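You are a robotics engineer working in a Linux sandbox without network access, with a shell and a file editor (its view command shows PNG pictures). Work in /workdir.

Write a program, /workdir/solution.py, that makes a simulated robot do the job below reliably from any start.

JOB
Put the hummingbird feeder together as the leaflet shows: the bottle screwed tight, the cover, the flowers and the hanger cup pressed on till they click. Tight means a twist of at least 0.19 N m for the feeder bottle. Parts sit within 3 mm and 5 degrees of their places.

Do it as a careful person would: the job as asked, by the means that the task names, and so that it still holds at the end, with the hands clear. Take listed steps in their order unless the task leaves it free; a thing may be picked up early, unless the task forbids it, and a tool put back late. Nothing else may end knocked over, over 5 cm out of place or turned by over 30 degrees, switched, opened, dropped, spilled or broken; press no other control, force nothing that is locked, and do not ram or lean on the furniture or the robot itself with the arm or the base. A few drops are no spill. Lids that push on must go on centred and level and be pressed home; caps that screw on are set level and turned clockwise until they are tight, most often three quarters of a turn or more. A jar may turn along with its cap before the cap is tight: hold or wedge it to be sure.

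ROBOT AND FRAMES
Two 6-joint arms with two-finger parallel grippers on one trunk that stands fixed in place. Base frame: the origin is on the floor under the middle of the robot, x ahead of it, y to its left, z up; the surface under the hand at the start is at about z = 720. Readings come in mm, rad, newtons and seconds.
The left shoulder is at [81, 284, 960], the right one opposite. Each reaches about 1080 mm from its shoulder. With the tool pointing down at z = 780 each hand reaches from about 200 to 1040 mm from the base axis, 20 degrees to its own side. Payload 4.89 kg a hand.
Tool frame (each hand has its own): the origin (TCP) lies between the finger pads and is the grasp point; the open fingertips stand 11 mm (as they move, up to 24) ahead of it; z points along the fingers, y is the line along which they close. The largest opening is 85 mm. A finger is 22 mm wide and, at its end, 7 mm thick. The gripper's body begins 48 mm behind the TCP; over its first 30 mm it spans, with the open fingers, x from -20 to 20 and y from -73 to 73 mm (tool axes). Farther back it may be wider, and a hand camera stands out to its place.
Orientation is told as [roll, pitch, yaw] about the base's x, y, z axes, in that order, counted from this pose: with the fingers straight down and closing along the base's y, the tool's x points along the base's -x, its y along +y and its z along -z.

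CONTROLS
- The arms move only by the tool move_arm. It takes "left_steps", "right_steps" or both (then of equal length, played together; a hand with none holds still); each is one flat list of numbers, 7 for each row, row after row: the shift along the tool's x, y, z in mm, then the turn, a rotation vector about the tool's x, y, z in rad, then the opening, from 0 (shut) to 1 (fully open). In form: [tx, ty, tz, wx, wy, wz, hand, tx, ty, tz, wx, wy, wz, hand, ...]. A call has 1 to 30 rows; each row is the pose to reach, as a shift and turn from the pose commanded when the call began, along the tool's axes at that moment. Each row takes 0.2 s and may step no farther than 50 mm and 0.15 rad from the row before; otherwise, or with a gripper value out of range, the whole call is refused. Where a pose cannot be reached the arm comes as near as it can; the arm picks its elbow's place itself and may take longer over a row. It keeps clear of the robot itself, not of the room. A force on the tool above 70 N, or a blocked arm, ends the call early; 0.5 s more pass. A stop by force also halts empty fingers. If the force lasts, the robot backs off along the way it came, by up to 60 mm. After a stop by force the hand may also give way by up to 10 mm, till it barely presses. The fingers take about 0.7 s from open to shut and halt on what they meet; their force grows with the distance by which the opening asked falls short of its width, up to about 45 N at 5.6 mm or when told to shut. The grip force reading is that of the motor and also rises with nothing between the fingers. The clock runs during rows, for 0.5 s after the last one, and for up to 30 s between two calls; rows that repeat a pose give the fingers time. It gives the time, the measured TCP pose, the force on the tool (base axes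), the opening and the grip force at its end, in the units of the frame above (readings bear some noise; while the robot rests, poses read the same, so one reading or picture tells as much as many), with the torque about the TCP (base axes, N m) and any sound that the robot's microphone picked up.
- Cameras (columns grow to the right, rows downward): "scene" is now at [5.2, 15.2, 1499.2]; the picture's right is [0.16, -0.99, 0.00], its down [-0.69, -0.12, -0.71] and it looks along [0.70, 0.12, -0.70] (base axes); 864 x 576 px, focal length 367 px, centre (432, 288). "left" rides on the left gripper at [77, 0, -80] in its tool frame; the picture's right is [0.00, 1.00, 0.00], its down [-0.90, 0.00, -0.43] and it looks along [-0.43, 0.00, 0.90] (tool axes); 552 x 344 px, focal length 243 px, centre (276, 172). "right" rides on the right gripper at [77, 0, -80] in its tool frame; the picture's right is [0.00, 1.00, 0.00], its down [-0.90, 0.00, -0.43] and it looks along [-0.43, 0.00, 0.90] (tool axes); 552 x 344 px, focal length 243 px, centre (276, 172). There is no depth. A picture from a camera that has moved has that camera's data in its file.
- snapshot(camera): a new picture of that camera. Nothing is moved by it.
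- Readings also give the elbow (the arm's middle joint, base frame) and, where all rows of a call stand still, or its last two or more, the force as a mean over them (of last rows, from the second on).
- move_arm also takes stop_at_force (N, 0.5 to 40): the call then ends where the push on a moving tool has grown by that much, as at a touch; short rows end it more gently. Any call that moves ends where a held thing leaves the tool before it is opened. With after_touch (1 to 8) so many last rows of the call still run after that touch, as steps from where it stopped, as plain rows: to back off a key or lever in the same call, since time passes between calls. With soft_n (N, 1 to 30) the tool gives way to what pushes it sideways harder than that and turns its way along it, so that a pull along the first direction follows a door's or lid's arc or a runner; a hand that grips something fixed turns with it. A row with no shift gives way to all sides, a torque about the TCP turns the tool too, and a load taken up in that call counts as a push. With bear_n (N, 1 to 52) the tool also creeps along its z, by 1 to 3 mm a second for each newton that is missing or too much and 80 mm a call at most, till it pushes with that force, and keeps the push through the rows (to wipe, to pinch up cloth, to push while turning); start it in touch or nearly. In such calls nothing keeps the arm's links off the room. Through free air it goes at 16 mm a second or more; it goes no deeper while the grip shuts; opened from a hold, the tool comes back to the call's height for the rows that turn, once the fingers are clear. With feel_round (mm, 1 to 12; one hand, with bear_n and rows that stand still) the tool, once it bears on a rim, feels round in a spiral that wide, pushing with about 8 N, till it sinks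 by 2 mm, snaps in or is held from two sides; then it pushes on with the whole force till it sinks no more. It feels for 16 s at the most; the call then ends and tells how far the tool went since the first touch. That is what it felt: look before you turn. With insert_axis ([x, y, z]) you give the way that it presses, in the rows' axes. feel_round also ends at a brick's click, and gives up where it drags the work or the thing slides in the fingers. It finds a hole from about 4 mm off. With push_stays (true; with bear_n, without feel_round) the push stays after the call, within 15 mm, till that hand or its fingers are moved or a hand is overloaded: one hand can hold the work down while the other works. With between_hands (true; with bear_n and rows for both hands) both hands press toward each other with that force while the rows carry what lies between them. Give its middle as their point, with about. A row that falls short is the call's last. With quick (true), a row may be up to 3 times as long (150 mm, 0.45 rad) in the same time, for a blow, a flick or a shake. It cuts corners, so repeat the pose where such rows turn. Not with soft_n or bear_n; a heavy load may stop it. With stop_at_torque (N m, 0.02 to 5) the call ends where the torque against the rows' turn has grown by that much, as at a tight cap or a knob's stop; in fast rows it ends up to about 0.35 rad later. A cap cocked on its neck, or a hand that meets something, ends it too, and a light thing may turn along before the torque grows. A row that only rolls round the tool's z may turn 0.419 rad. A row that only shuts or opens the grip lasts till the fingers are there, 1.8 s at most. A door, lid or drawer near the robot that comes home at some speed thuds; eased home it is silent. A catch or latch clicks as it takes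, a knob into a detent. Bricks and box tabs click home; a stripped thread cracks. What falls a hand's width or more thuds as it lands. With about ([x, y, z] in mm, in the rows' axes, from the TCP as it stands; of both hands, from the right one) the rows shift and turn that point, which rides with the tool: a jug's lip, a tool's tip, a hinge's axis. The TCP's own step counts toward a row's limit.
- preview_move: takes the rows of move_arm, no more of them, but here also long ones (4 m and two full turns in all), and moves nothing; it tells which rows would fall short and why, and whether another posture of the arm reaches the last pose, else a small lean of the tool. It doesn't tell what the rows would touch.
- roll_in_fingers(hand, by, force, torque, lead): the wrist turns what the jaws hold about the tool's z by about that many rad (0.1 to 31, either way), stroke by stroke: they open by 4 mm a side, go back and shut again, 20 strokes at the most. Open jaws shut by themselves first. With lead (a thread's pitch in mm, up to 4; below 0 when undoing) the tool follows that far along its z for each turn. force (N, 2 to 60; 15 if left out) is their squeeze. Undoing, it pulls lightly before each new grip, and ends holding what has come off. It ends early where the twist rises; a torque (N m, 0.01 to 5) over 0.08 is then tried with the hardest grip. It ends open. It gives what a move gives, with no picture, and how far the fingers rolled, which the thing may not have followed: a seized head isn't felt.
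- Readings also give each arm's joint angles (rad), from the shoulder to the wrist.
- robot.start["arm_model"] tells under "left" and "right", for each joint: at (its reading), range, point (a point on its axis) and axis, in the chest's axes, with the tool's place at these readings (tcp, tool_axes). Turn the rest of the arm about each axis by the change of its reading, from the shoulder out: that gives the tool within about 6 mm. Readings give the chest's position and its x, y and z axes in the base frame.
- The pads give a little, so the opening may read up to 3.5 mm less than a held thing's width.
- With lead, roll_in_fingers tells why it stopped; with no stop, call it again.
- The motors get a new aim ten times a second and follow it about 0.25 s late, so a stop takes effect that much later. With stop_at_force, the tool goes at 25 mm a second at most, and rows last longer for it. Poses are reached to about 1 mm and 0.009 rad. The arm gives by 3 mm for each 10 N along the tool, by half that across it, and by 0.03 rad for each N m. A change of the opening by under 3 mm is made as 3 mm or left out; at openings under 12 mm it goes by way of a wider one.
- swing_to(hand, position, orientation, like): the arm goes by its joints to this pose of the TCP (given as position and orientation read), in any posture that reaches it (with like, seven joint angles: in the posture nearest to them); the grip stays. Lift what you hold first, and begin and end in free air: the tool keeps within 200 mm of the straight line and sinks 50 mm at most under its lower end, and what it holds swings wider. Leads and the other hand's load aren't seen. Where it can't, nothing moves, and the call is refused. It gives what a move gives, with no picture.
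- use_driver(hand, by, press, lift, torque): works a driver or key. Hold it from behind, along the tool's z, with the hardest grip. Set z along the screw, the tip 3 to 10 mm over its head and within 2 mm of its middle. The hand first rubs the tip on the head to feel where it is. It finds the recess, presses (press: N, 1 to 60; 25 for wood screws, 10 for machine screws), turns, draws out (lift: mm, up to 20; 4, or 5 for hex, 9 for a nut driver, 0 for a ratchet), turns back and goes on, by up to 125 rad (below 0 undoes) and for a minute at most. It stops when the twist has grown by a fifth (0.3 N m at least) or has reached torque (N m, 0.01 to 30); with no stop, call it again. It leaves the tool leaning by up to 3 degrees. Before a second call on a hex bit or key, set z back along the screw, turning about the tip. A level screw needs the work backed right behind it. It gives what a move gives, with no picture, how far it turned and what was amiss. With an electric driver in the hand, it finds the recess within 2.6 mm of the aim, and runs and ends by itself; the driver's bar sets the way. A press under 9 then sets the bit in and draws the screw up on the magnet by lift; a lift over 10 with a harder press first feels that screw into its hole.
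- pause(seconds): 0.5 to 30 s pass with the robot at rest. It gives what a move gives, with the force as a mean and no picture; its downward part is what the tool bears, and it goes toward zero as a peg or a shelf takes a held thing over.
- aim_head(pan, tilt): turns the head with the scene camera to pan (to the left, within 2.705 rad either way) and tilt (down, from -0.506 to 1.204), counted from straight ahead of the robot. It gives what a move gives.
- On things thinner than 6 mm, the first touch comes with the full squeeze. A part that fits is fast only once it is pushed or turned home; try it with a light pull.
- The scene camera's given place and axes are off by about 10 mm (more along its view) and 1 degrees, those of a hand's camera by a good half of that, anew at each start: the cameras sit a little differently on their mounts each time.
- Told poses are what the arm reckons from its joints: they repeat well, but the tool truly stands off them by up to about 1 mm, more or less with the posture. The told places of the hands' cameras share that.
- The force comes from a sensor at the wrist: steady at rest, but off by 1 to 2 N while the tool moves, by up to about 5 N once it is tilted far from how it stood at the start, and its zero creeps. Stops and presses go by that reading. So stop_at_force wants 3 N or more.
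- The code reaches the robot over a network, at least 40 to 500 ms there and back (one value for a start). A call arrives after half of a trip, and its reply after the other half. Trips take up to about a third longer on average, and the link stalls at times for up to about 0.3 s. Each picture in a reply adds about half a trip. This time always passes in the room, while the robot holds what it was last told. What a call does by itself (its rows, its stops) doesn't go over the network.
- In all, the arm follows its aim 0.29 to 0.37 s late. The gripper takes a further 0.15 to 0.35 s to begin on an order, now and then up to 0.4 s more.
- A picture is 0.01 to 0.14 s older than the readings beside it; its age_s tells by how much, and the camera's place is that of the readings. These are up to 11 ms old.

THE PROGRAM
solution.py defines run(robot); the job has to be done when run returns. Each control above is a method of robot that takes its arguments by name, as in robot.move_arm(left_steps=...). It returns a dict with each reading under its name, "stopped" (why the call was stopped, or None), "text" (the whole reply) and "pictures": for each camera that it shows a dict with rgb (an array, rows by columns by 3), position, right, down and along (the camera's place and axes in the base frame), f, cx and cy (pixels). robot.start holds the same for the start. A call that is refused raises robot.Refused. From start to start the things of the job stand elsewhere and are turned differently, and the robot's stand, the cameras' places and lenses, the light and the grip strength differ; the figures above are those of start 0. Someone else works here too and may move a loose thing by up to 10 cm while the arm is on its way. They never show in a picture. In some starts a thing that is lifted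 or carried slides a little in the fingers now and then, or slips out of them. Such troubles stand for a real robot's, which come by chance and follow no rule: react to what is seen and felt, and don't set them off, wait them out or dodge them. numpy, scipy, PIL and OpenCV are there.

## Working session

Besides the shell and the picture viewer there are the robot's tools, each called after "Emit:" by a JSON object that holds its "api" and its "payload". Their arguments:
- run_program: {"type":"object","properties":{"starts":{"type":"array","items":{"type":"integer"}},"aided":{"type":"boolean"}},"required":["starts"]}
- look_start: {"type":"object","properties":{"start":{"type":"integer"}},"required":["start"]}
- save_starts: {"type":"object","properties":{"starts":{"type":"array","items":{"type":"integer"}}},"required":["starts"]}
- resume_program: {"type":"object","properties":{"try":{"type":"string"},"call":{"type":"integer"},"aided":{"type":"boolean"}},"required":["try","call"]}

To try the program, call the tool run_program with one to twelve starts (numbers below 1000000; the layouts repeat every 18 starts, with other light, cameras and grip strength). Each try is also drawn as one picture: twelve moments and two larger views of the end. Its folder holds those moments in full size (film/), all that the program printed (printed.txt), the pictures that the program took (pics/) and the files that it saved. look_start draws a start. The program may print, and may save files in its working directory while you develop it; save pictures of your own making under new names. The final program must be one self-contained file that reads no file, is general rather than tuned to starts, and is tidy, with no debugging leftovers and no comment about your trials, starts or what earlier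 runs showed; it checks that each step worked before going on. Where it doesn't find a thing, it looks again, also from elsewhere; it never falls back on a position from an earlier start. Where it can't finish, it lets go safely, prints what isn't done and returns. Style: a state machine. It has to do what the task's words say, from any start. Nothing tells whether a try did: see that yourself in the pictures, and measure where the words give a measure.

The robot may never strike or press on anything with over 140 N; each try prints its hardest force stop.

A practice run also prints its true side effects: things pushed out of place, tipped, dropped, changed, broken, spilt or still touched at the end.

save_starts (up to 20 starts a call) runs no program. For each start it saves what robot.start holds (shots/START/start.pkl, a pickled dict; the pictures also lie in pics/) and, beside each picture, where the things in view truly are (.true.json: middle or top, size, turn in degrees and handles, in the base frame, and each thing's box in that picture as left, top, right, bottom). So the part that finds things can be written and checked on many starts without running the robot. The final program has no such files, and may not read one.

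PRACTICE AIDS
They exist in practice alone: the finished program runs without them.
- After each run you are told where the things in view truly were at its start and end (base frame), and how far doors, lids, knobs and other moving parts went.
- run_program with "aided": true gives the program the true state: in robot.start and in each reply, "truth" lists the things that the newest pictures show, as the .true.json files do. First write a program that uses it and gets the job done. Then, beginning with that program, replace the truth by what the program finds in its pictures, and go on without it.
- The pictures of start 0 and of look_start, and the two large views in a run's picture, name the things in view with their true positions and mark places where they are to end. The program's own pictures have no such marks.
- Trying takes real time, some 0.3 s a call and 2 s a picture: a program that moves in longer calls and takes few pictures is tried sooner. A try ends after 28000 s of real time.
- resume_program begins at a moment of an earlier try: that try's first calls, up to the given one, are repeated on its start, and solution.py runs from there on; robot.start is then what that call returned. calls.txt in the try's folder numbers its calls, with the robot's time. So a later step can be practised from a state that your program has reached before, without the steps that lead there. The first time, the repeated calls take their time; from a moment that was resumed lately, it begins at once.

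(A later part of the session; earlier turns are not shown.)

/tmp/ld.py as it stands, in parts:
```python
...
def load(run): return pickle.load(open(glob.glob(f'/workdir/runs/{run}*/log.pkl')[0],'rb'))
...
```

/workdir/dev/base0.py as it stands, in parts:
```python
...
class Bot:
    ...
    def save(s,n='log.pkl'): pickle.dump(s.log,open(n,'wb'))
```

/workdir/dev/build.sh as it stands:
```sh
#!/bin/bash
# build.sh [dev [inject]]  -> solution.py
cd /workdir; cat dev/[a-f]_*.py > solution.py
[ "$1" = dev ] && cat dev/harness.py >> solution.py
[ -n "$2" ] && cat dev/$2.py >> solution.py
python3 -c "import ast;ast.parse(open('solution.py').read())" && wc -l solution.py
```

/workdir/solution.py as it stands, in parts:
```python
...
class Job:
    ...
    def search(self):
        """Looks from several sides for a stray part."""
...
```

```bash
cd /workdir && python3 /tmp/audit.py 065 | cut -c1-220 | head -40; grep -n -B26 -A3 "PRINT pick" runs/065_start6037/trace.txt | cut -c1-190
```

```text
5_start5011 {'survey': 2, 'approach': 9, 'pick': 9, 'lay_down': 1, 'search': 1} thud@248
5_start6002 {'survey': 1, 'approach': 8, 'pick': 8, 'lay_down': 1} 
5_start6007 {'survey': 1, 'approach': 10, 'pick': 10, 'lay_down': 3} 
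5_start6019 {'survey': 1, 'approach': 8, 'pick': 8, 'lay_down': 1} 
5_start6025 {'survey': 1, 'approach': 12, 'pick': 12, 'lay_down': 4} 
5_start6037 {'survey': 2, 'approach': 11, 'pick': 11, 'search': 1, 'lay_down': 2} 
93-77 t228.7 move_arm right n28 {} p[449.1, -600.6, 1076.6] F[-0.2, 0.2, -0.7] Tz-0.01 gap40.0  
94-   # STATE approach cpu57
95-78 t234.5 move_arm left n24 {} p[792.2, 55.1, 835.8] F[-0.5, 0.0, 0.0] Tz0.01 gap62.0  
96-   # pic 24 det flower [785.  57. 732.] tilt0.0 s0.86 ERR[-0.8 -0.4  0. ] truetilt0
97-   # pic 24 det flower [672. -42. 729.] tilt62.5 s0.83 ERR[ 0.1 -1.2  0.2] truetilt62
98-   # pic 24 det bottle block [860.  29. 732.] tilt0.0 s0.62 ERR[-0.4 -0.9  0. ] truetilt0
99-   # STATE pick cpu58
100-80 t237.5 move_arm left n3 {} p[792.2, 55.1, 835.9] F[-0.4, 0.3, -0.1] Tz0.02 gap46.0  
101-81 t239.0 move_arm left n3 {} p[790.8, 54.9, 811.3] F[-0.5, 0.4, -0.1] Tz0.02 gap46.0  
102-82 t242.3 move_arm left n12 {'stop_at_force': 7} p[786.2, 56.6, 757.8] F[-0.6, 0.3, 0.6] Tz0.02 gap46.0  
103-84 t244.4 move_arm left n4 {} p[792.3, 54.7, 835.5] F[-0.1, 0.4, -0.2] Tz0.03 gap46.0  
104-   # pic 26 det flower [812. 116. 732.] tilt180.0 s0.87
105-   # pic 26 det flower [672. -42. 729.] tilt62.5 s0.84
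106-   # STATE approach cpu58
107-86 t248.3 move_arm left n7 {} p[792.4, 54.8, 835.4] F[-0.2, 0.3, -0.2] Tz0.03 gap62.0  
108-   # pic 27 det flower [813. 116. 732.] tilt180.0 s0.87
109-   # pic 27 det bottle block [860.  29. 732.] tilt0.0 s0.58
110-88 t254.1 move_arm left n17 {} p[777.1, 107.0, 826.5] F[0.7, -2.6, 1.4] Tz0.36 gap62.0  
111-   # pic 28 det flower [815. 116. 732.] tilt180.0 s0.82
112-   # pic 28 det bottle block [860.  29. 732.] tilt0.0 s0.74
113-   # STATE pick cpu61
114-90 t257.1 move_arm left n3 {} p[780.2, 107.2, 827.8] F[1.0, -2.7, 1.1] Tz0.32 gap28.8  
115-91 t258.6 move_arm left n3 {} p[788.2, 109.3, 803.0] F[0.4, -3.1, 1.6] Tz0.35 gap28.8  
116-92 t262.1 move_arm left n13 {'stop_at_force': 7} p[807.2, 113.2, 749.8] F[0.7, -3.1, 1.9] Tz0.35 gap28.8  
117-94 t264.3 move_arm left n1 {} p[806.9, 112.9, 750.2] F[-0.1, -2.9, 4.5] Tz0.32 gap24.4  
118-95 t265.8 move_arm left n1 {} p[806.7, 113.9, 749.1] F[1.1, -2.4, 1.6] Tz0.3 gap28.8  
119:   # PRINT pick: the flower is not between the fingers
120-   # STATE recover cpu61
121-96 t266.9 move_arm left n1 {} p[806.7, 113.9, 749.2] F[0.9, -2.5, 1.8] Tz0.32 gap28.8  
122-97 t268.6 move_arm left n4 {} p[791.3, 109.4, 809.5] F[0.9, -2.8, 1.3] Tz0.29 gap28.8  
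```

```bash
cd /workdir && dev/build.sh && cp dev/[a-f]_*.py solution.py versions/v12/ && md5sum solution.py && awk 'length>120{print FILENAME": "FNR}' solution.py; python3 -m pyflakes solution.py 2>&1 | head; python3 - <<'EOF'
import ast,re,collections
s=open('/workdir/solution.py').read(); t=ast.parse(s)
names=[n.name for n in ast.walk(t) if isinstance(n,(ast.FunctionDef,ast.ClassDef))]
names+=[x.id for n in t.body if isinstance(n,ast.Assign) for tg in n.targets for x in ast.walk(tg) if isinstance(x,ast.Name)]
names+=[a.asname or a.name for n in t.body if isinstance(n,(ast.Import,ast.ImportFrom)) for a in n.names]
print('unused',[n for n in set(names) if len(re.findall(r'\b'+n+r'\b',s))<2])
print([l for l in s.split('\n') if re.search(r'open\(|truth|pickle|debug|TODO|\btrial|\btries\b|\bstart \d|sleep',l)])
EOF
sed -n 1,32p solution.py
```

```text
2159 solution.py
c55a6fc5a61a28560d7b726e3069be10  solution.py
python3.13: No module named pyflakes
unused ['__matmul__']
['    best, tries, least = None, 0, 1.0 if thing.propped else 2.5', '        if grasp.cost > limit - 2 or (best and tries > (12 if best.direct else 30)):', '            tries += 1']
"""Puts the hummingbird feeder together: cover, four flowers, bottle, hanger cup.

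The program is a state machine (class Job). Parts are found by fitting their outlines to the
pictures of the hand cameras, whose mounts are calibrated at the start. Every grasp and every
move is chosen among candidates that the arm reaches with room to spare. Units: mm, rad, N.
"""
from dataclasses import dataclass, field, replace
from functools import lru_cache, partial, reduce
from itertools import combinations, product

import cv2
import numpy as np
from scipy.optimize import least_squares
from scipy.spatial.transform import Rotation

# ------------------------------------------------------------------------------------ geometry

X, Y, Z = np.eye(3)
DEG = np.pi / 180
TABLE = 720.0
TABLE_AREA = ((400.0, 1220.0), (-470.0, 740.0))
DOWN = np.diag([-1.0, 1.0, -1.0])


def length(v):
    return np.sqrt(np.einsum("...i,...i", v, v))


def unit(v):
    return v / (length(v)[..., None] + 1e-12)
```

Emit:
{"api": "run_program", "payload": {"starts": [7003,7004,7005,7006,7007,7008,7009,7010,7011,7012,7013,7014]}}

```text
start 7003: the program ran to its end; ended at 1291 s after 542 calls; force stops 0; side effects: hf moat on the floor; picture: runs/066_start7003/film.png
truly, at the start (base frame, mm): feeder dish middle [723.0, 312.0, 733.0], turned -47.0 degrees; feeder cover middle [956.0, 282.0, 736.0], turned 78.0 degrees; feeder flower middle [657.0, 18.0, 732.0], turned 119.0 degrees; feeder flower middle [852.0, -332.0, 732.0], turned 161.0 degrees; feeder flower middle [703.0, -181.0, 732.0], turned 139.0 degrees; feeder flower middle [926.0, -310.0, 732.0], turned -144.0 degrees; feeder bottle middle [957.0, 37.0, 748.0], turned -23.0 degrees; hanger cup middle [891.0, 513.0, 744.0], turned 153.0 degrees; flower block middle [825.0, -165.0, 729.0], turned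 -90.0 degrees
truly, at the end (base frame, mm): feeder dish middle [658.0, 159.0, 733.0], turned -60.0 degrees; feeder cover middle [658.0, 159.0, 756.0], turned 59.0 degrees; feeder flower middle [698.0, 169.0, 754.0], turned 148.0 degrees; feeder flower middle [669.0, 119.0, 754.0], turned -122.0 degrees; feeder flower middle [619.0, 149.0, 754.0], turned 148.0 degrees; feeder flower middle [648.0, 198.0, 754.0], turned -65.0 degrees; feeder bottle middle [658.0, 159.0, 831.0], turned -101.0 degrees
the cover is pressed home
the flower is pressed home
the flower is pressed home
the flower is pressed home
the flower is pressed home
the bottle is in the collar
the bottle took 3.0 turns and 0.35 N m; it stands -0.7 mm off its seat
mount: the cup has slipped out of the fingers
choose: no cup is to be seen
choose: no cup is to be seen
choose: no cup is to be seen
choose: no cup is to be seen
choose: no cup is to be seen
choose: no cup is to be seen
choose: no cup is to be seen
not done: the hanger cup is not on

start 7004: the program ran to its end; ended at 818 s after 300 calls; force stops 0; side effects: none; picture: runs/066_start7004/film.png
truly, at the start (base frame, mm): feeder dish middle [791.0, 122.0, 733.0], turned -118.0 degrees; feeder cover middle [582.0, 233.0, 736.0], turned 150.0 degrees; feeder flower middle [627.0, 13.0, 732.0], turned -56.0 degrees; feeder flower middle [912.0, -231.0, 732.0], turned -18.0 degrees; feeder flower middle [763.0, -251.0, 732.0], turned -86.0 degrees; feeder flower middle [613.0, -239.0, 732.0], turned -41.0 degrees; feeder bottle middle [833.0, -338.0, 748.0], turned 65.0 degrees; hanger cup middle [796.0, 435.0, 744.0], turned -42.0 degrees; flower block middle [675.0, -165.0, 729.0], turned -90.0 degrees;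 bottle block middle [810.0, -120.0, 732.0], turned -90.0 degrees; leaflet middle [1039.0, 242.0, 853.0], turned -93.0 degrees
truly, at the end (base frame, mm): feeder dish middle [742.0, 100.0, 733.0], turned -143.0 degrees; feeder cover middle [742.0, 100.0, 756.0], turned 158.0 degrees; feeder flower middle [758.0, 62.0, 754.0], turned -73.0 degrees; feeder flower middle [780.0, 116.0, 754.0], turned -12.0 degrees; feeder flower middle [726.0, 138.0, 754.0], turned -113.0 degrees; feeder flower middle [704.0, 84.0, 754.0], turned -41.0 degrees; feeder bottle middle [742.0, 100.0, 831.0], turned 78.0 degrees; hanger cup middle [742.0, 100.0, 931.0], turned 90.0 degrees
the cover is pressed home
the flower is pressed home
the flower is pressed home
the flower is pressed home
the flower is pressed home
the bottle is in the collar
the bottle took 3.0 turns and 0.41 N m; it stands +1.2 mm off its seat
the cup is pressed home
the feeder is put together

start 7005: the program ran to its end; ended at 879 s after 358 calls; force stops 0; side effects: none; picture: runs/066_start7005/film.png
truly, at the start (base frame, mm): feeder dish middle [822.0, 170.0, 733.0], turned 30.0 degrees; feeder cover middle [627.0, 278.0, 736.0], turned 4.0 degrees; feeder flower middle [905.0, -144.0, 732.0], turned 136.0 degrees; feeder flower middle [896.0, -1.0, 732.0], turned -67.0 degrees; feeder flower middle [677.0, 16.0, 732.0], turned 159.0 degrees; feeder flower middle [841.0, -229.0, 732.0], turned 47.0 degrees; feeder bottle middle [744.0, -81.0, 748.0], turned 1.0 degrees; hanger cup middle [647.0, 158.0, 744.0], turned 165.0 degrees; flower block middle [675.0, -115.0, 729.0], turned -90.0 degrees; bottle block middle [810.0, -70.0, 732.0], turned -90.0 degrees
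truly, at the end (base frame, mm): feeder dish middle [537.0, 37.0, 733.0], turned 17.0 degrees; feeder cover middle [537.0, 37.0, 756.0], turned -15.0 degrees; feeder flower middle [573.0, 58.0, 754.0], turned 56.0 degrees; feeder flower middle [517.0, 73.0, 754.0], turned 5.0 degrees; feeder flower middle [558.0, 2.0, 754.0], turned 159.0 degrees; feeder flower middle [502.0, 17.0, 754.0], turned 42.0 degrees; feeder bottle middle [537.0, 37.0, 831.0], turned 83.0 degrees; hanger cup middle [537.0, 37.0, 931.0], turned 86.0 degrees
lift: the dish has slipped out of the fingers
the cover is pressed home
the flower is pressed home
the flower is pressed home
the flower is pressed home
the flower is pressed home
the bottle is in the collar
the bottle took 3.0 turns and 0.34 N m; it stands -0.7 mm off its seat
the cup is pressed home
the feeder is put together

start 7006: the program ran to its end; ended at 811 s after 282 calls; force stops 0; side effects: none; picture: runs/066_start7006/film.png
truly, at the start (base frame, mm): feeder dish middle [775.0, 20.0, 733.0], turned -109.0 degrees; feeder cover middle [911.0, 243.0, 736.0], turned 166.0 degrees; feeder flower middle [1030.0, -131.0, 732.0], turned -121.0 degrees; feeder flower middle [650.0, -157.0, 732.0], turned -179.0 degrees; feeder flower middle [934.0, -173.0, 732.0], turned -112.0 degrees; feeder flower middle [665.0, -294.0, 732.0], turned 77.0 degrees; feeder bottle middle [918.0, -307.0, 748.0], turned 142.0 degrees; hanger cup middle [678.0, 334.0, 744.0], turned -18.0 degrees; flower block middle [725.0, -215.0, 729.0], turned -90.0 degrees; bottle block middle [860.0, -170.0, 732.0], turned -90.0 degrees
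truly, at the end (base frame, mm): feeder dish middle [662.0, 58.0, 733.0], turned -82.0 degrees; feeder cover middle [662.0, 58.0, 756.0], turned 159.0 degrees; feeder flower middle [645.0, 96.0, 754.0], turned 128.0 degrees; feeder flower middle [624.0, 42.0, 754.0], turned 176.0 degrees; feeder flower middle [678.0, 21.0, 754.0], turned -153.0 degrees; feeder flower middle [699.0, 75.0, 754.0], turned 77.0 degrees; feeder bottle middle [662.0, 58.0, 831.0], turned -94.0 degrees; hanger cup middle [662.0, 58.0, 931.0], turned 90.0 degrees
the cover is pressed home
the flower is pressed home
the flower is pressed home
the flower is pressed home
the flower is pressed home
the bottle is in the collar
the bottle took 3.0 turns and 0.35 N m; it stands +0.9 mm off its seat
the cup is pressed home
the feeder is put together

start 7007: the program ran to its end; ended at 801 s after 320 calls; force stops 0; side effects: none; picture: runs/066_start7007/film.png
truly, at the start (base frame, mm): feeder dish middle [803.0, 206.0, 733.0], turned -91.0 degrees; feeder cover middle [669.0, 433.0, 736.0], turned -47.0 degrees; feeder flower middle [624.0, 202.0, 732.0], turned 90.0 degrees; feeder flower middle [984.0, 120.0, 732.0], turned -40.0 degrees; feeder flower middle [638.0, 73.0, 732.0], turned 48.0 degrees; feeder flower middle [670.0, 135.0, 732.0], turned -133.0 degrees; feeder bottle middle [847.0, -151.0, 748.0], turned -164.0 degrees; hanger cup middle [854.0, 394.0, 744.0], turned 95.0 degrees; flower block middle [725.0, -15.0, 729.0], turned -90.0 degrees; bottle block middle [860.0, 30.0, 732.0], turned -90.0 degrees
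truly, at the end (base frame, mm): feeder dish middle [579.0, -63.0, 733.0], turned -102.0 degrees; feeder cover middle [579.0, -63.0, 756.0], turned -42.0 degrees; feeder flower middle [538.0, -65.0, 754.0], turned 88.0 degrees; feeder flower middle [581.0, -104.0, 754.0], turned 105.0 degrees; feeder flower middle [576.0, -22.0, 754.0], turned 1.0 degrees; feeder flower middle [620.0, -61.0, 754.0], turned -118.0 degrees; feeder bottle middle [579.0, -63.0, 831.0], turned -97.0 degrees; hanger cup middle [579.0, -63.0, 931.0], turned 90.0 degrees
mount: the cover has slipped out of the fingers
the cover is pressed home
the flower is pressed home
the flower is pressed home
the flower is pressed home
the flower is pressed home
the bottle is in the collar
the bottle took 3.0 turns and 0.35 N m; it stands +1.6 mm off its seat
the cup is pressed home
the feeder is put together

start 7008: the program ran to its end; ended at 746 s after 281 calls; force stops 0; side effects: none; picture: runs/066_start7008/film.png
truly, at the start (base frame, mm): feeder dish middle [615.0, 234.0, 733.0], turned 123.0 degrees; feeder cover middle [840.0, 360.0, 736.0], turned 81.0 degrees; feeder flower middle [890.0, 86.0, 732.0], turned -163.0 degrees; feeder flower middle [795.0, -217.0, 732.0], turned 119.0 degrees; feeder flower middle [882.0, 143.0, 732.0], turned 129.0 degrees; feeder flower middle [650.0, -118.0, 732.0], turned -126.0 degrees; feeder bottle middle [943.0, -50.0, 748.0], turned 53.0 degrees; hanger cup middle [797.0, 185.0, 744.0], turned 109.0 degrees; flower block middle [676.0, -154.0, 729.0], turned -107.0 degrees; bottle block middle [810.0, -70.0, 732.0], turned -90.0 degrees
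truly, at the end (base frame, mm): feeder dish middle [662.0, 82.0, 733.0], turned 103.0 degrees; feeder cover middle [662.0, 82.0, 756.0], turned 74.0 degrees; feeder flower middle [698.0, 102.0, 754.0], turned -134.0 degrees; feeder flower middle [626.0, 63.0, 754.0], turned 105.0 degrees; feeder flower middle [681.0, 46.0, 754.0], turned 136.0 degrees; feeder flower middle [642.0, 118.0, 754.0], turned -140.0 degrees; feeder bottle middle [662.0, 82.0, 831.0], turned 87.0 degrees; hanger cup middle [662.0, 82.0, 931.0], turned 101.0 degrees
the cover is pressed home
the flower is pressed home
the flower is pressed home
the flower is pressed home
the flower is pressed home
the bottle is in the collar
the bottle took 3.0 turns and 0.34 N m; it stands +0.3 mm off its seat
the cup is pressed home
the feeder is put together

start 7009: the program ran to its end; ended at 876 s after 300 calls; force stops 0; side effects: none; picture: runs/066_start7009/film.png
truly, at the start (base frame, mm): feeder dish middle [715.0, 197.0, 733.0], turned 88.0 degrees; feeder cover middle [737.0, 383.0, 736.0], turned 30.0 degrees; feeder flower middle [864.0, 276.0, 732.0], turned 54.0 degrees; feeder flower middle [786.0, 57.0, 732.0], turned 145.0 degrees; feeder flower middle [672.0, -41.0, 729.0], turned -28.0 degrees; feeder flower middle [796.0, -141.0, 732.0], turned -63.0 degrees; feeder bottle middle [958.0, 153.0, 748.0], turned -63.0 degrees; hanger cup middle [701.0, 607.0, 744.0], turned -135.0 degrees; flower block middle [716.0, -45.0, 729.0], turned -93.0 degrees; bottle block middle [860.0, 30.0, 732.0], turned -90.0 degrees
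truly, at the end (base frame, mm): feeder dish middle [717.0, 195.0, 733.0], turned 87.0 degrees; feeder cover middle [717.0, 195.0, 756.0], turned 27.0 degrees; feeder flower middle [729.0, 234.0, 754.0], turned 120.0 degrees; feeder flower middle [756.0, 182.0, 754.0], turned 150.0 degrees; feeder flower middle [704.0, 156.0, 754.0], turned -112.0 degrees; feeder flower middle [678.0, 207.0, 754.0], turned -109.0 degrees; feeder bottle middle [717.0, 195.0, 831.0], turned 86.0 degrees; hanger cup middle [717.0, 195.0, 931.0], turned 95.0 degrees
the cover is pressed home
the flower is pressed home
the flower is pressed home
the flower is pressed home
lay_down: the flower has slipped out of the fingers
the flower is pressed home
the bottle is in the collar
the bottle took 3.0 turns and 0.34 N m; it stands -0.1 mm off its seat
the cup is pressed home
the feeder is put together

start 7010: the program ran to its end; ended at 676 s after 267 calls; force stops 0; side effects: none; picture: runs/066_start7010/film.png
truly, at the start (base frame, mm): feeder dish middle [678.0, 305.0, 733.0], turned 107.0 degrees; feeder cover middle [910.0, 396.0, 736.0], turned 71.0 degrees; feeder flower middle [883.0, 41.0, 732.0], turned 91.0 degrees; feeder flower middle [739.0, -87.0, 732.0], turned 47.0 degrees; feeder flower middle [1022.0, 233.0, 732.0], turned 122.0 degrees; feeder flower middle [886.0, -94.0, 732.0], turned 55.0 degrees; feeder bottle middle [737.0, 33.0, 748.0], turned 11.0 degrees; hanger cup middle [855.0, 532.0, 744.0], turned -114.0 degrees; flower block middle [825.0, -15.0, 729.0], turned -90.0 degrees
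truly, at the end (base frame, mm): feeder dish middle [640.0, 216.0, 733.0], turned 99.0 degrees; feeder cover middle [640.0, 216.0, 756.0], turned 69.0 degrees; feeder flower middle [657.0, 179.0, 754.0], turned 44.0 degrees; feeder flower middle [603.0, 199.0, 754.0], turned 46.0 degrees; feeder flower middle [624.0, 254.0, 754.0], turned -77.0 degrees; feeder flower middle [678.0, 233.0, 754.0], turned 61.0 degrees; feeder bottle middle [640.0, 216.0, 831.0], turned -94.0 degrees; hanger cup middle [640.0, 216.0, 931.0], turned 90.0 degrees
the cover is pressed home
the flower is pressed home
the flower is pressed home
the flower is pressed home
the flower is pressed home
the bottle is in the collar
the bottle took 3.0 turns and 0.34 N m; it stands +0.1 mm off its seat
the cup is pressed home
the feeder is put together

start 7011: the program ran to its end; ended at 665 s after 277 calls; force stops 0; side effects: none; picture: runs/066_start7011/film.png
truly, at the start (base frame, mm): feeder dish middle [845.0, 159.0, 733.0], turned -80.0 degrees; feeder cover middle [851.0, 348.0, 736.0], turned -92.0 degrees; feeder flower middle [659.0, 111.0, 732.0], turned -91.0 degrees; feeder flower middle [630.0, 60.0, 732.0], turned 135.0 degrees; feeder flower middle [864.0, -193.0, 732.0], turned 96.0 degrees; feeder flower middle [599.0, -71.0, 732.0], turned 35.0 degrees; feeder bottle middle [801.0, -92.0, 748.0], turned 17.0 degrees; hanger cup middle [702.0, 512.0, 744.0], turned 172.0 degrees; flower block middle [725.0, -65.0, 729.0], turned -90.0 degrees; bottle block middle [860.0, -20.0, 732.0], turned -90.0 degrees
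truly, at the end (base frame, mm): feeder dish middle [661.0, 253.0, 733.0], turned -63.0 degrees; feeder cover middle [661.0, 253.0, 756.0], turned -94.0 degrees; feeder flower middle [635.0, 284.0, 754.0], turned -98.0 degrees; feeder flower middle [688.0, 222.0, 754.0], turned 118.0 degrees; feeder flower middle [692.0, 280.0, 754.0], turned 148.0 degrees; feeder flower middle [631.0, 226.0, 754.0], turned 31.0 degrees; feeder bottle middle [661.0, 253.0, 831.0], turned -95.0 degrees; hanger cup middle [661.0, 253.0, 931.0], turned 90.0 degrees
the cover is pressed home
the flower is pressed home
the flower is pressed home
the flower is pressed home
the flower is pressed home
the bottle is in the collar
the bottle took 3.0 turns and 0.35 N m; it stands +1.2 mm off its seat
the cup is pressed home
the feeder is put together

start 7012: the program ran to its end; ended at 744 s after 263 calls; force stops 0; side effects: none; picture: runs/066_start7012/film.png
truly, at the start (base frame, mm): feeder dish middle [807.0, 234.0, 733.0], turned -168.0 degrees; feeder cover middle [627.0, 523.0, 736.0], turned -162.0 degrees; feeder flower middle [805.0, 21.0, 732.0], turned 83.0 degrees; feeder flower middle [650.0, -203.0, 732.0], turned -35.0 degrees; feeder flower middle [889.0, -174.0, 732.0], turned 147.0 degrees; feeder flower middle [650.0, -19.0, 732.0], turned 138.0 degrees; feeder bottle middle [736.0, -269.0, 749.0], turned -158.0 degrees; hanger cup middle [624.0, 274.0, 744.0], turned -100.0 degrees; flower block middle [725.0, -115.0, 729.0], turned -90.0 degrees; leaflet middle [1046.0, 349.0, 853.0], turned -96.0 degrees
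truly, at the end (base frame, mm): feeder dish middle [677.0, 122.0, 733.0], turned 179.0 degrees; feeder cover middle [677.0, 122.0, 756.0], turned 179.0 degrees; feeder flower middle [705.0, 93.0, 754.0], turned 74.0 degrees; feeder flower middle [647.0, 94.0, 754.0], turned -1.0 degrees; feeder flower middle [707.0, 151.0, 754.0], turned 150.0 degrees; feeder flower middle [649.0, 152.0, 754.0], turned 89.0 degrees; feeder bottle middle [677.0, 122.0, 831.0], turned -48.0 degrees; hanger cup middle [677.0, 122.0, 931.0], turned 75.0 degrees
the cover is pressed home
the flower is pressed home
the flower is pressed home
the flower is pressed home
the flower is pressed home
the bottle is in the collar
the bottle took 3.0 turns and 0.36 N m; it stands +1.0 mm off its seat
the cup is pressed home
the feeder is put together

start 7013: the program ran to its end; ended at 703 s after 286 calls; force stops 0; side effects: none; picture: runs/066_start7013/film.png
truly, at the start (base frame, mm): feeder dish middle [911.0, 177.0, 733.0], turned -174.0 degrees; feeder cover middle [890.0, 401.0, 736.0], turned 111.0 degrees; feeder flower middle [852.0, -263.0, 732.0], turned -176.0 degrees; feeder flower middle [725.0, 142.0, 732.0], turned -166.0 degrees; feeder flower middle [962.0, 13.0, 732.0], turned 45.0 degrees; feeder flower middle [699.0, -116.0, 732.0], turned 107.0 degrees; feeder bottle middle [693.0, 19.0, 748.0], turned -100.0 degrees; hanger cup middle [759.0, 265.0, 744.0], turned -177.0 degrees; flower block middle [825.0, -115.0, 729.0], turned -90.0 degrees
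truly, at the end (base frame, mm): feeder dish middle [604.0, 200.0, 733.0], turned 176.0 degrees; feeder cover middle [604.0, 200.0, 756.0], turned 85.0 degrees; feeder flower middle [578.0, 231.0, 754.0], turned 159.0 degrees; feeder flower middle [630.0, 168.0, 754.0], turned 175.0 degrees; feeder flower middle [635.0, 226.0, 754.0], turned -59.0 degrees; feeder flower middle [572.0, 173.0, 754.0], turned 101.0 degrees; feeder bottle middle [604.0, 200.0, 831.0], turned 84.0 degrees; hanger cup middle [604.0, 200.0, 931.0], turned 90.0 degrees
the cover is pressed home
the flower is pressed home
the flower is pressed home
the flower is pressed home
the flower is pressed home
the bottle is in the collar
the bottle took 3.0 turns and 0.34 N m; it stands -0.5 mm off its seat
the cup is pressed home
the feeder is put together

start 7014: the program ran to its end; ended at 1133 s after 488 calls; force stops 0; side effects: none; picture: runs/066_start7014/film.png
truly, at the start (base frame, mm): feeder dish middle [877.0, 156.0, 733.0], turned 88.0 degrees; feeder cover middle [937.0, 390.0, 736.0], turned -160.0 degrees; feeder flower middle [697.0, -173.0, 732.0], turned -27.0 degrees; feeder flower middle [672.0, -66.0, 732.0], turned -105.0 degrees; feeder flower middle [884.0, -206.0, 732.0], turned 124.0 degrees; feeder flower middle [855.0, -97.0, 732.0], turned -151.0 degrees; feeder bottle middle [1054.0, -129.0, 748.0], turned 5.0 degrees; hanger cup middle [840.0, 550.0, 744.0], turned -150.0 degrees; flower block middle [775.0, -65.0, 729.0], turned -90.0 degrees
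truly, at the end (base frame, mm): feeder dish middle [642.0, 98.0, 733.0], turned 102.0 degrees; feeder cover middle [642.0, 98.0, 756.0], turned -168.0 degrees; feeder flower middle [620.0, 64.0, 754.0], turned -10.0 degrees; feeder flower middle [664.0, 133.0, 754.0], turned -82.0 degrees; feeder flower middle [677.0, 76.0, 754.0], turned 104.0 degrees; feeder flower middle [608.0, 120.0, 754.0], turned 176.0 degrees; feeder bottle middle [642.0, 98.0, 831.0], turned -167.0 degrees; hanger cup middle [642.0, 98.0, 931.0], turned 90.0 degrees
pick: the fingers met something on the way to the dish
the cover is pressed home
the flower is pressed home
the flower is pressed home
the flower is pressed home
the flower is pressed home
lay_down: the bottle has slipped out of the fingers
the bottle is in the collar
the bottle took 3.0 turns and 0.34 N m; it stands +0.4 mm off its seat
mount: the cup has slipped out of the fingers
mount: the cup has slipped out of the fingers
the cup is pressed home
the feeder is put together
```

```bash
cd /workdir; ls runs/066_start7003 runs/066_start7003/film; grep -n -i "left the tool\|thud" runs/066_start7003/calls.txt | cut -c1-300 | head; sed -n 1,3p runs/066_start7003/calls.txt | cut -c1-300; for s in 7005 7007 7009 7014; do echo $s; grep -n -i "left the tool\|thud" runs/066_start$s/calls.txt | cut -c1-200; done
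```

```text
runs/066_start7003:
calls.txt
film
film.png
pics
printed.txt
solution.py

runs/066_start7003/film:
00_0s.png
01_38s.png
02_118s.png
03_169s.png
04_239s.png
05_339s.png
06_531s.png
07_706s.png
08_891s.png
09_1000s.png
10_1153s.png
11_1291s.png
1 3.3 s move_arm
2 7.8 s move_arm
3 8.9 s aim_head
7005
7007
7009
7014
```

View /workdir/runs/066_start7003/film.png

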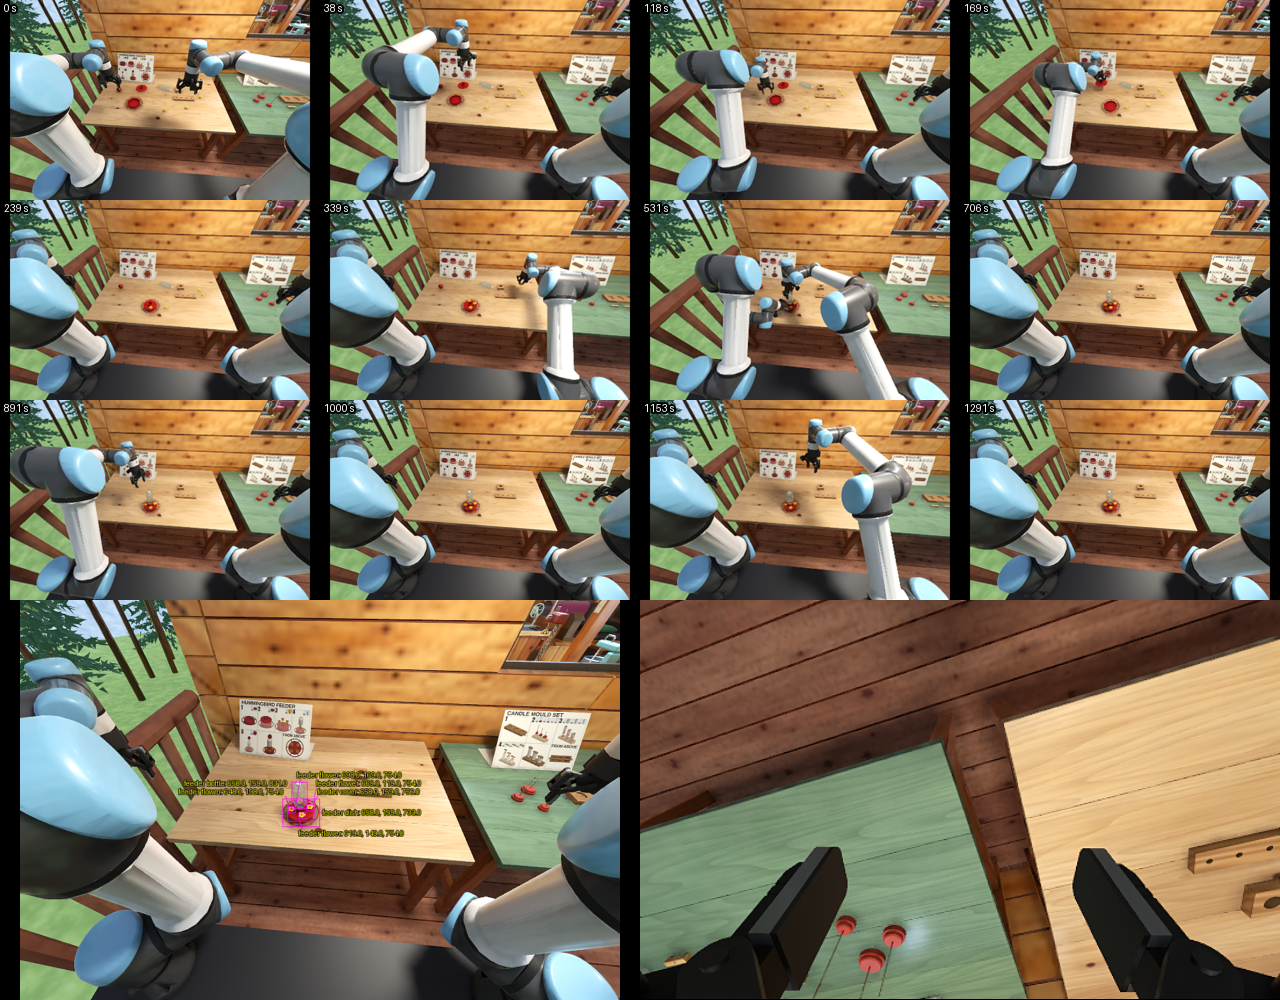

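```bash
cd /workdir && awk '$2>545 && $2<640' runs/066_start7003/calls.txt | tr '\n' ';' | cut -c1-1100; echo; ls runs/066_start7003/pics/*.json | wc -l; python3 - <<'EOF'
import json,glob
for f in sorted(glob.glob('/workdir/runs/066_start7003/pics/*.json'))[44:66]:
    d=json.load(open(f)); print(f.split('/')[-1],[round(x) for x in d['position']],[round(x,2) for x in d['along']])
EOF
python3 - <<'EOF'
from PIL import Image
import glob
ims=[]
for s in range(7004,7015):
    im=Image.open(f'/workdir/runs/066_start{s}/film.png').convert('RGB')
    last=Image.open(sorted(glob.glob(f'/workdir/runs/066_start{s}/pics/*.png'))[-1]).convert('RGB')
    ims.append(last.resize((414,258)))
W=Image.new('RGB',(414*3,258*4))
for i,im in enumerate(ims): W.paste(im,(414*(i%3),258*(i//3)))
W.save('/tmp/ends.png')
EOF
```

```text
234 545.1 s move_arm;235 546.5 s move_arm;236 547.8 s move_arm;237 549.1 s move_arm;238 550.4 s move_arm;239 552.4 s move_arm;240 554.0 s move_arm;241 555.3 s move_arm;242 556.4 s move_arm;243 558.0 s move_arm;244 562.7 s move_arm;245 565.8 s move_arm;246 565.9 s snapshot;247 572.0 s move_arm;248 579.3 s move_arm;249 579.4 s snapshot;250 581.0 s move_arm;251 582.3 s move_arm;252 585.6 s move_arm;253 585.7 s snapshot;254 587.6 s move_arm;255 589.0 s move_arm;256 590.9 s move_arm;257 591.0 s snapshot;258 591.1 s snapshot;259 597.6 s move_arm;260 599.0 s pause;261 599.9 s move_arm;262 601.4 s move_arm;263 605.1 s move_arm;264 606.2 s aim_head;265 606.4 s snapshot;266 608.7 s move_arm;267 612.0 s move_arm;268 612.1 s snapshot;269 615.3 s move_arm;270 615.4 s snapshot;271 620.2 s move_arm;272 620.3 s snapshot;273 627.1 s move_arm;274 630.2 s move_arm;275 630.3 s snapshot;276 634.7 s move_arm;277 634.8 s snapshot;278 639.5 s move_arm;

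169
165_right.json [659, 64, 892] [0.06, 0.23, -0.97]
175_right.json [830, -311, 899] [0.58, 0.0, -0.82]
179_right.json [837, -310, 822] [0.58, -0.0, -0.82]
184_right.json [830, -312, 900] [0.58, 0.0, -0.82]
185_right.json [830, -312, 900] [0.58, 0.0, -0.82]
188_right.json [634, 110, 878] [0.09, 0.57, -0.82]
190_right.json [633, 111, 866] [0.1, 0.57, -0.82]
201_right.json [932, -24, 935] [0.13, 0.31, -0.94]
206_right.json [944, 4, 858] [0.13, 0.31, -0.94]
210_right.json [932, -26, 935] [0.13, 0.31, -0.94]
211_right.json [932, -26, 935] [0.13, 0.31, -0.94]
214_right.json [795, -72, 939] [0.0, 0.94, -0.33]
217_right.json [660, 49, 895] [-0.0, 0.94, -0.33]
226_right.json [597, 115, 1061] [0.35, 0.25, -0.9]
232_right.json [596, 115, 1061] [0.35, 0.25, -0.9]
284_right.json [599, 116, 1061] [0.35, 0.25, -0.9]
287_left.json [858, 531, 937] [0.31, -0.16, -0.94]
291_left.json [889, 516, 860] [0.31, -0.16, -0.94]
295_left.json [858, 530, 938] [0.31, -0.16, -0.94]
296_left.json [858, 530, 938] [0.31, -0.16, -0.94]
304_scene.json [5, 9, 1497] [0.69, 0.07, -0.72]
307_left.json [566, 418, 1138] [0.43, 0.0, -0.9]
```

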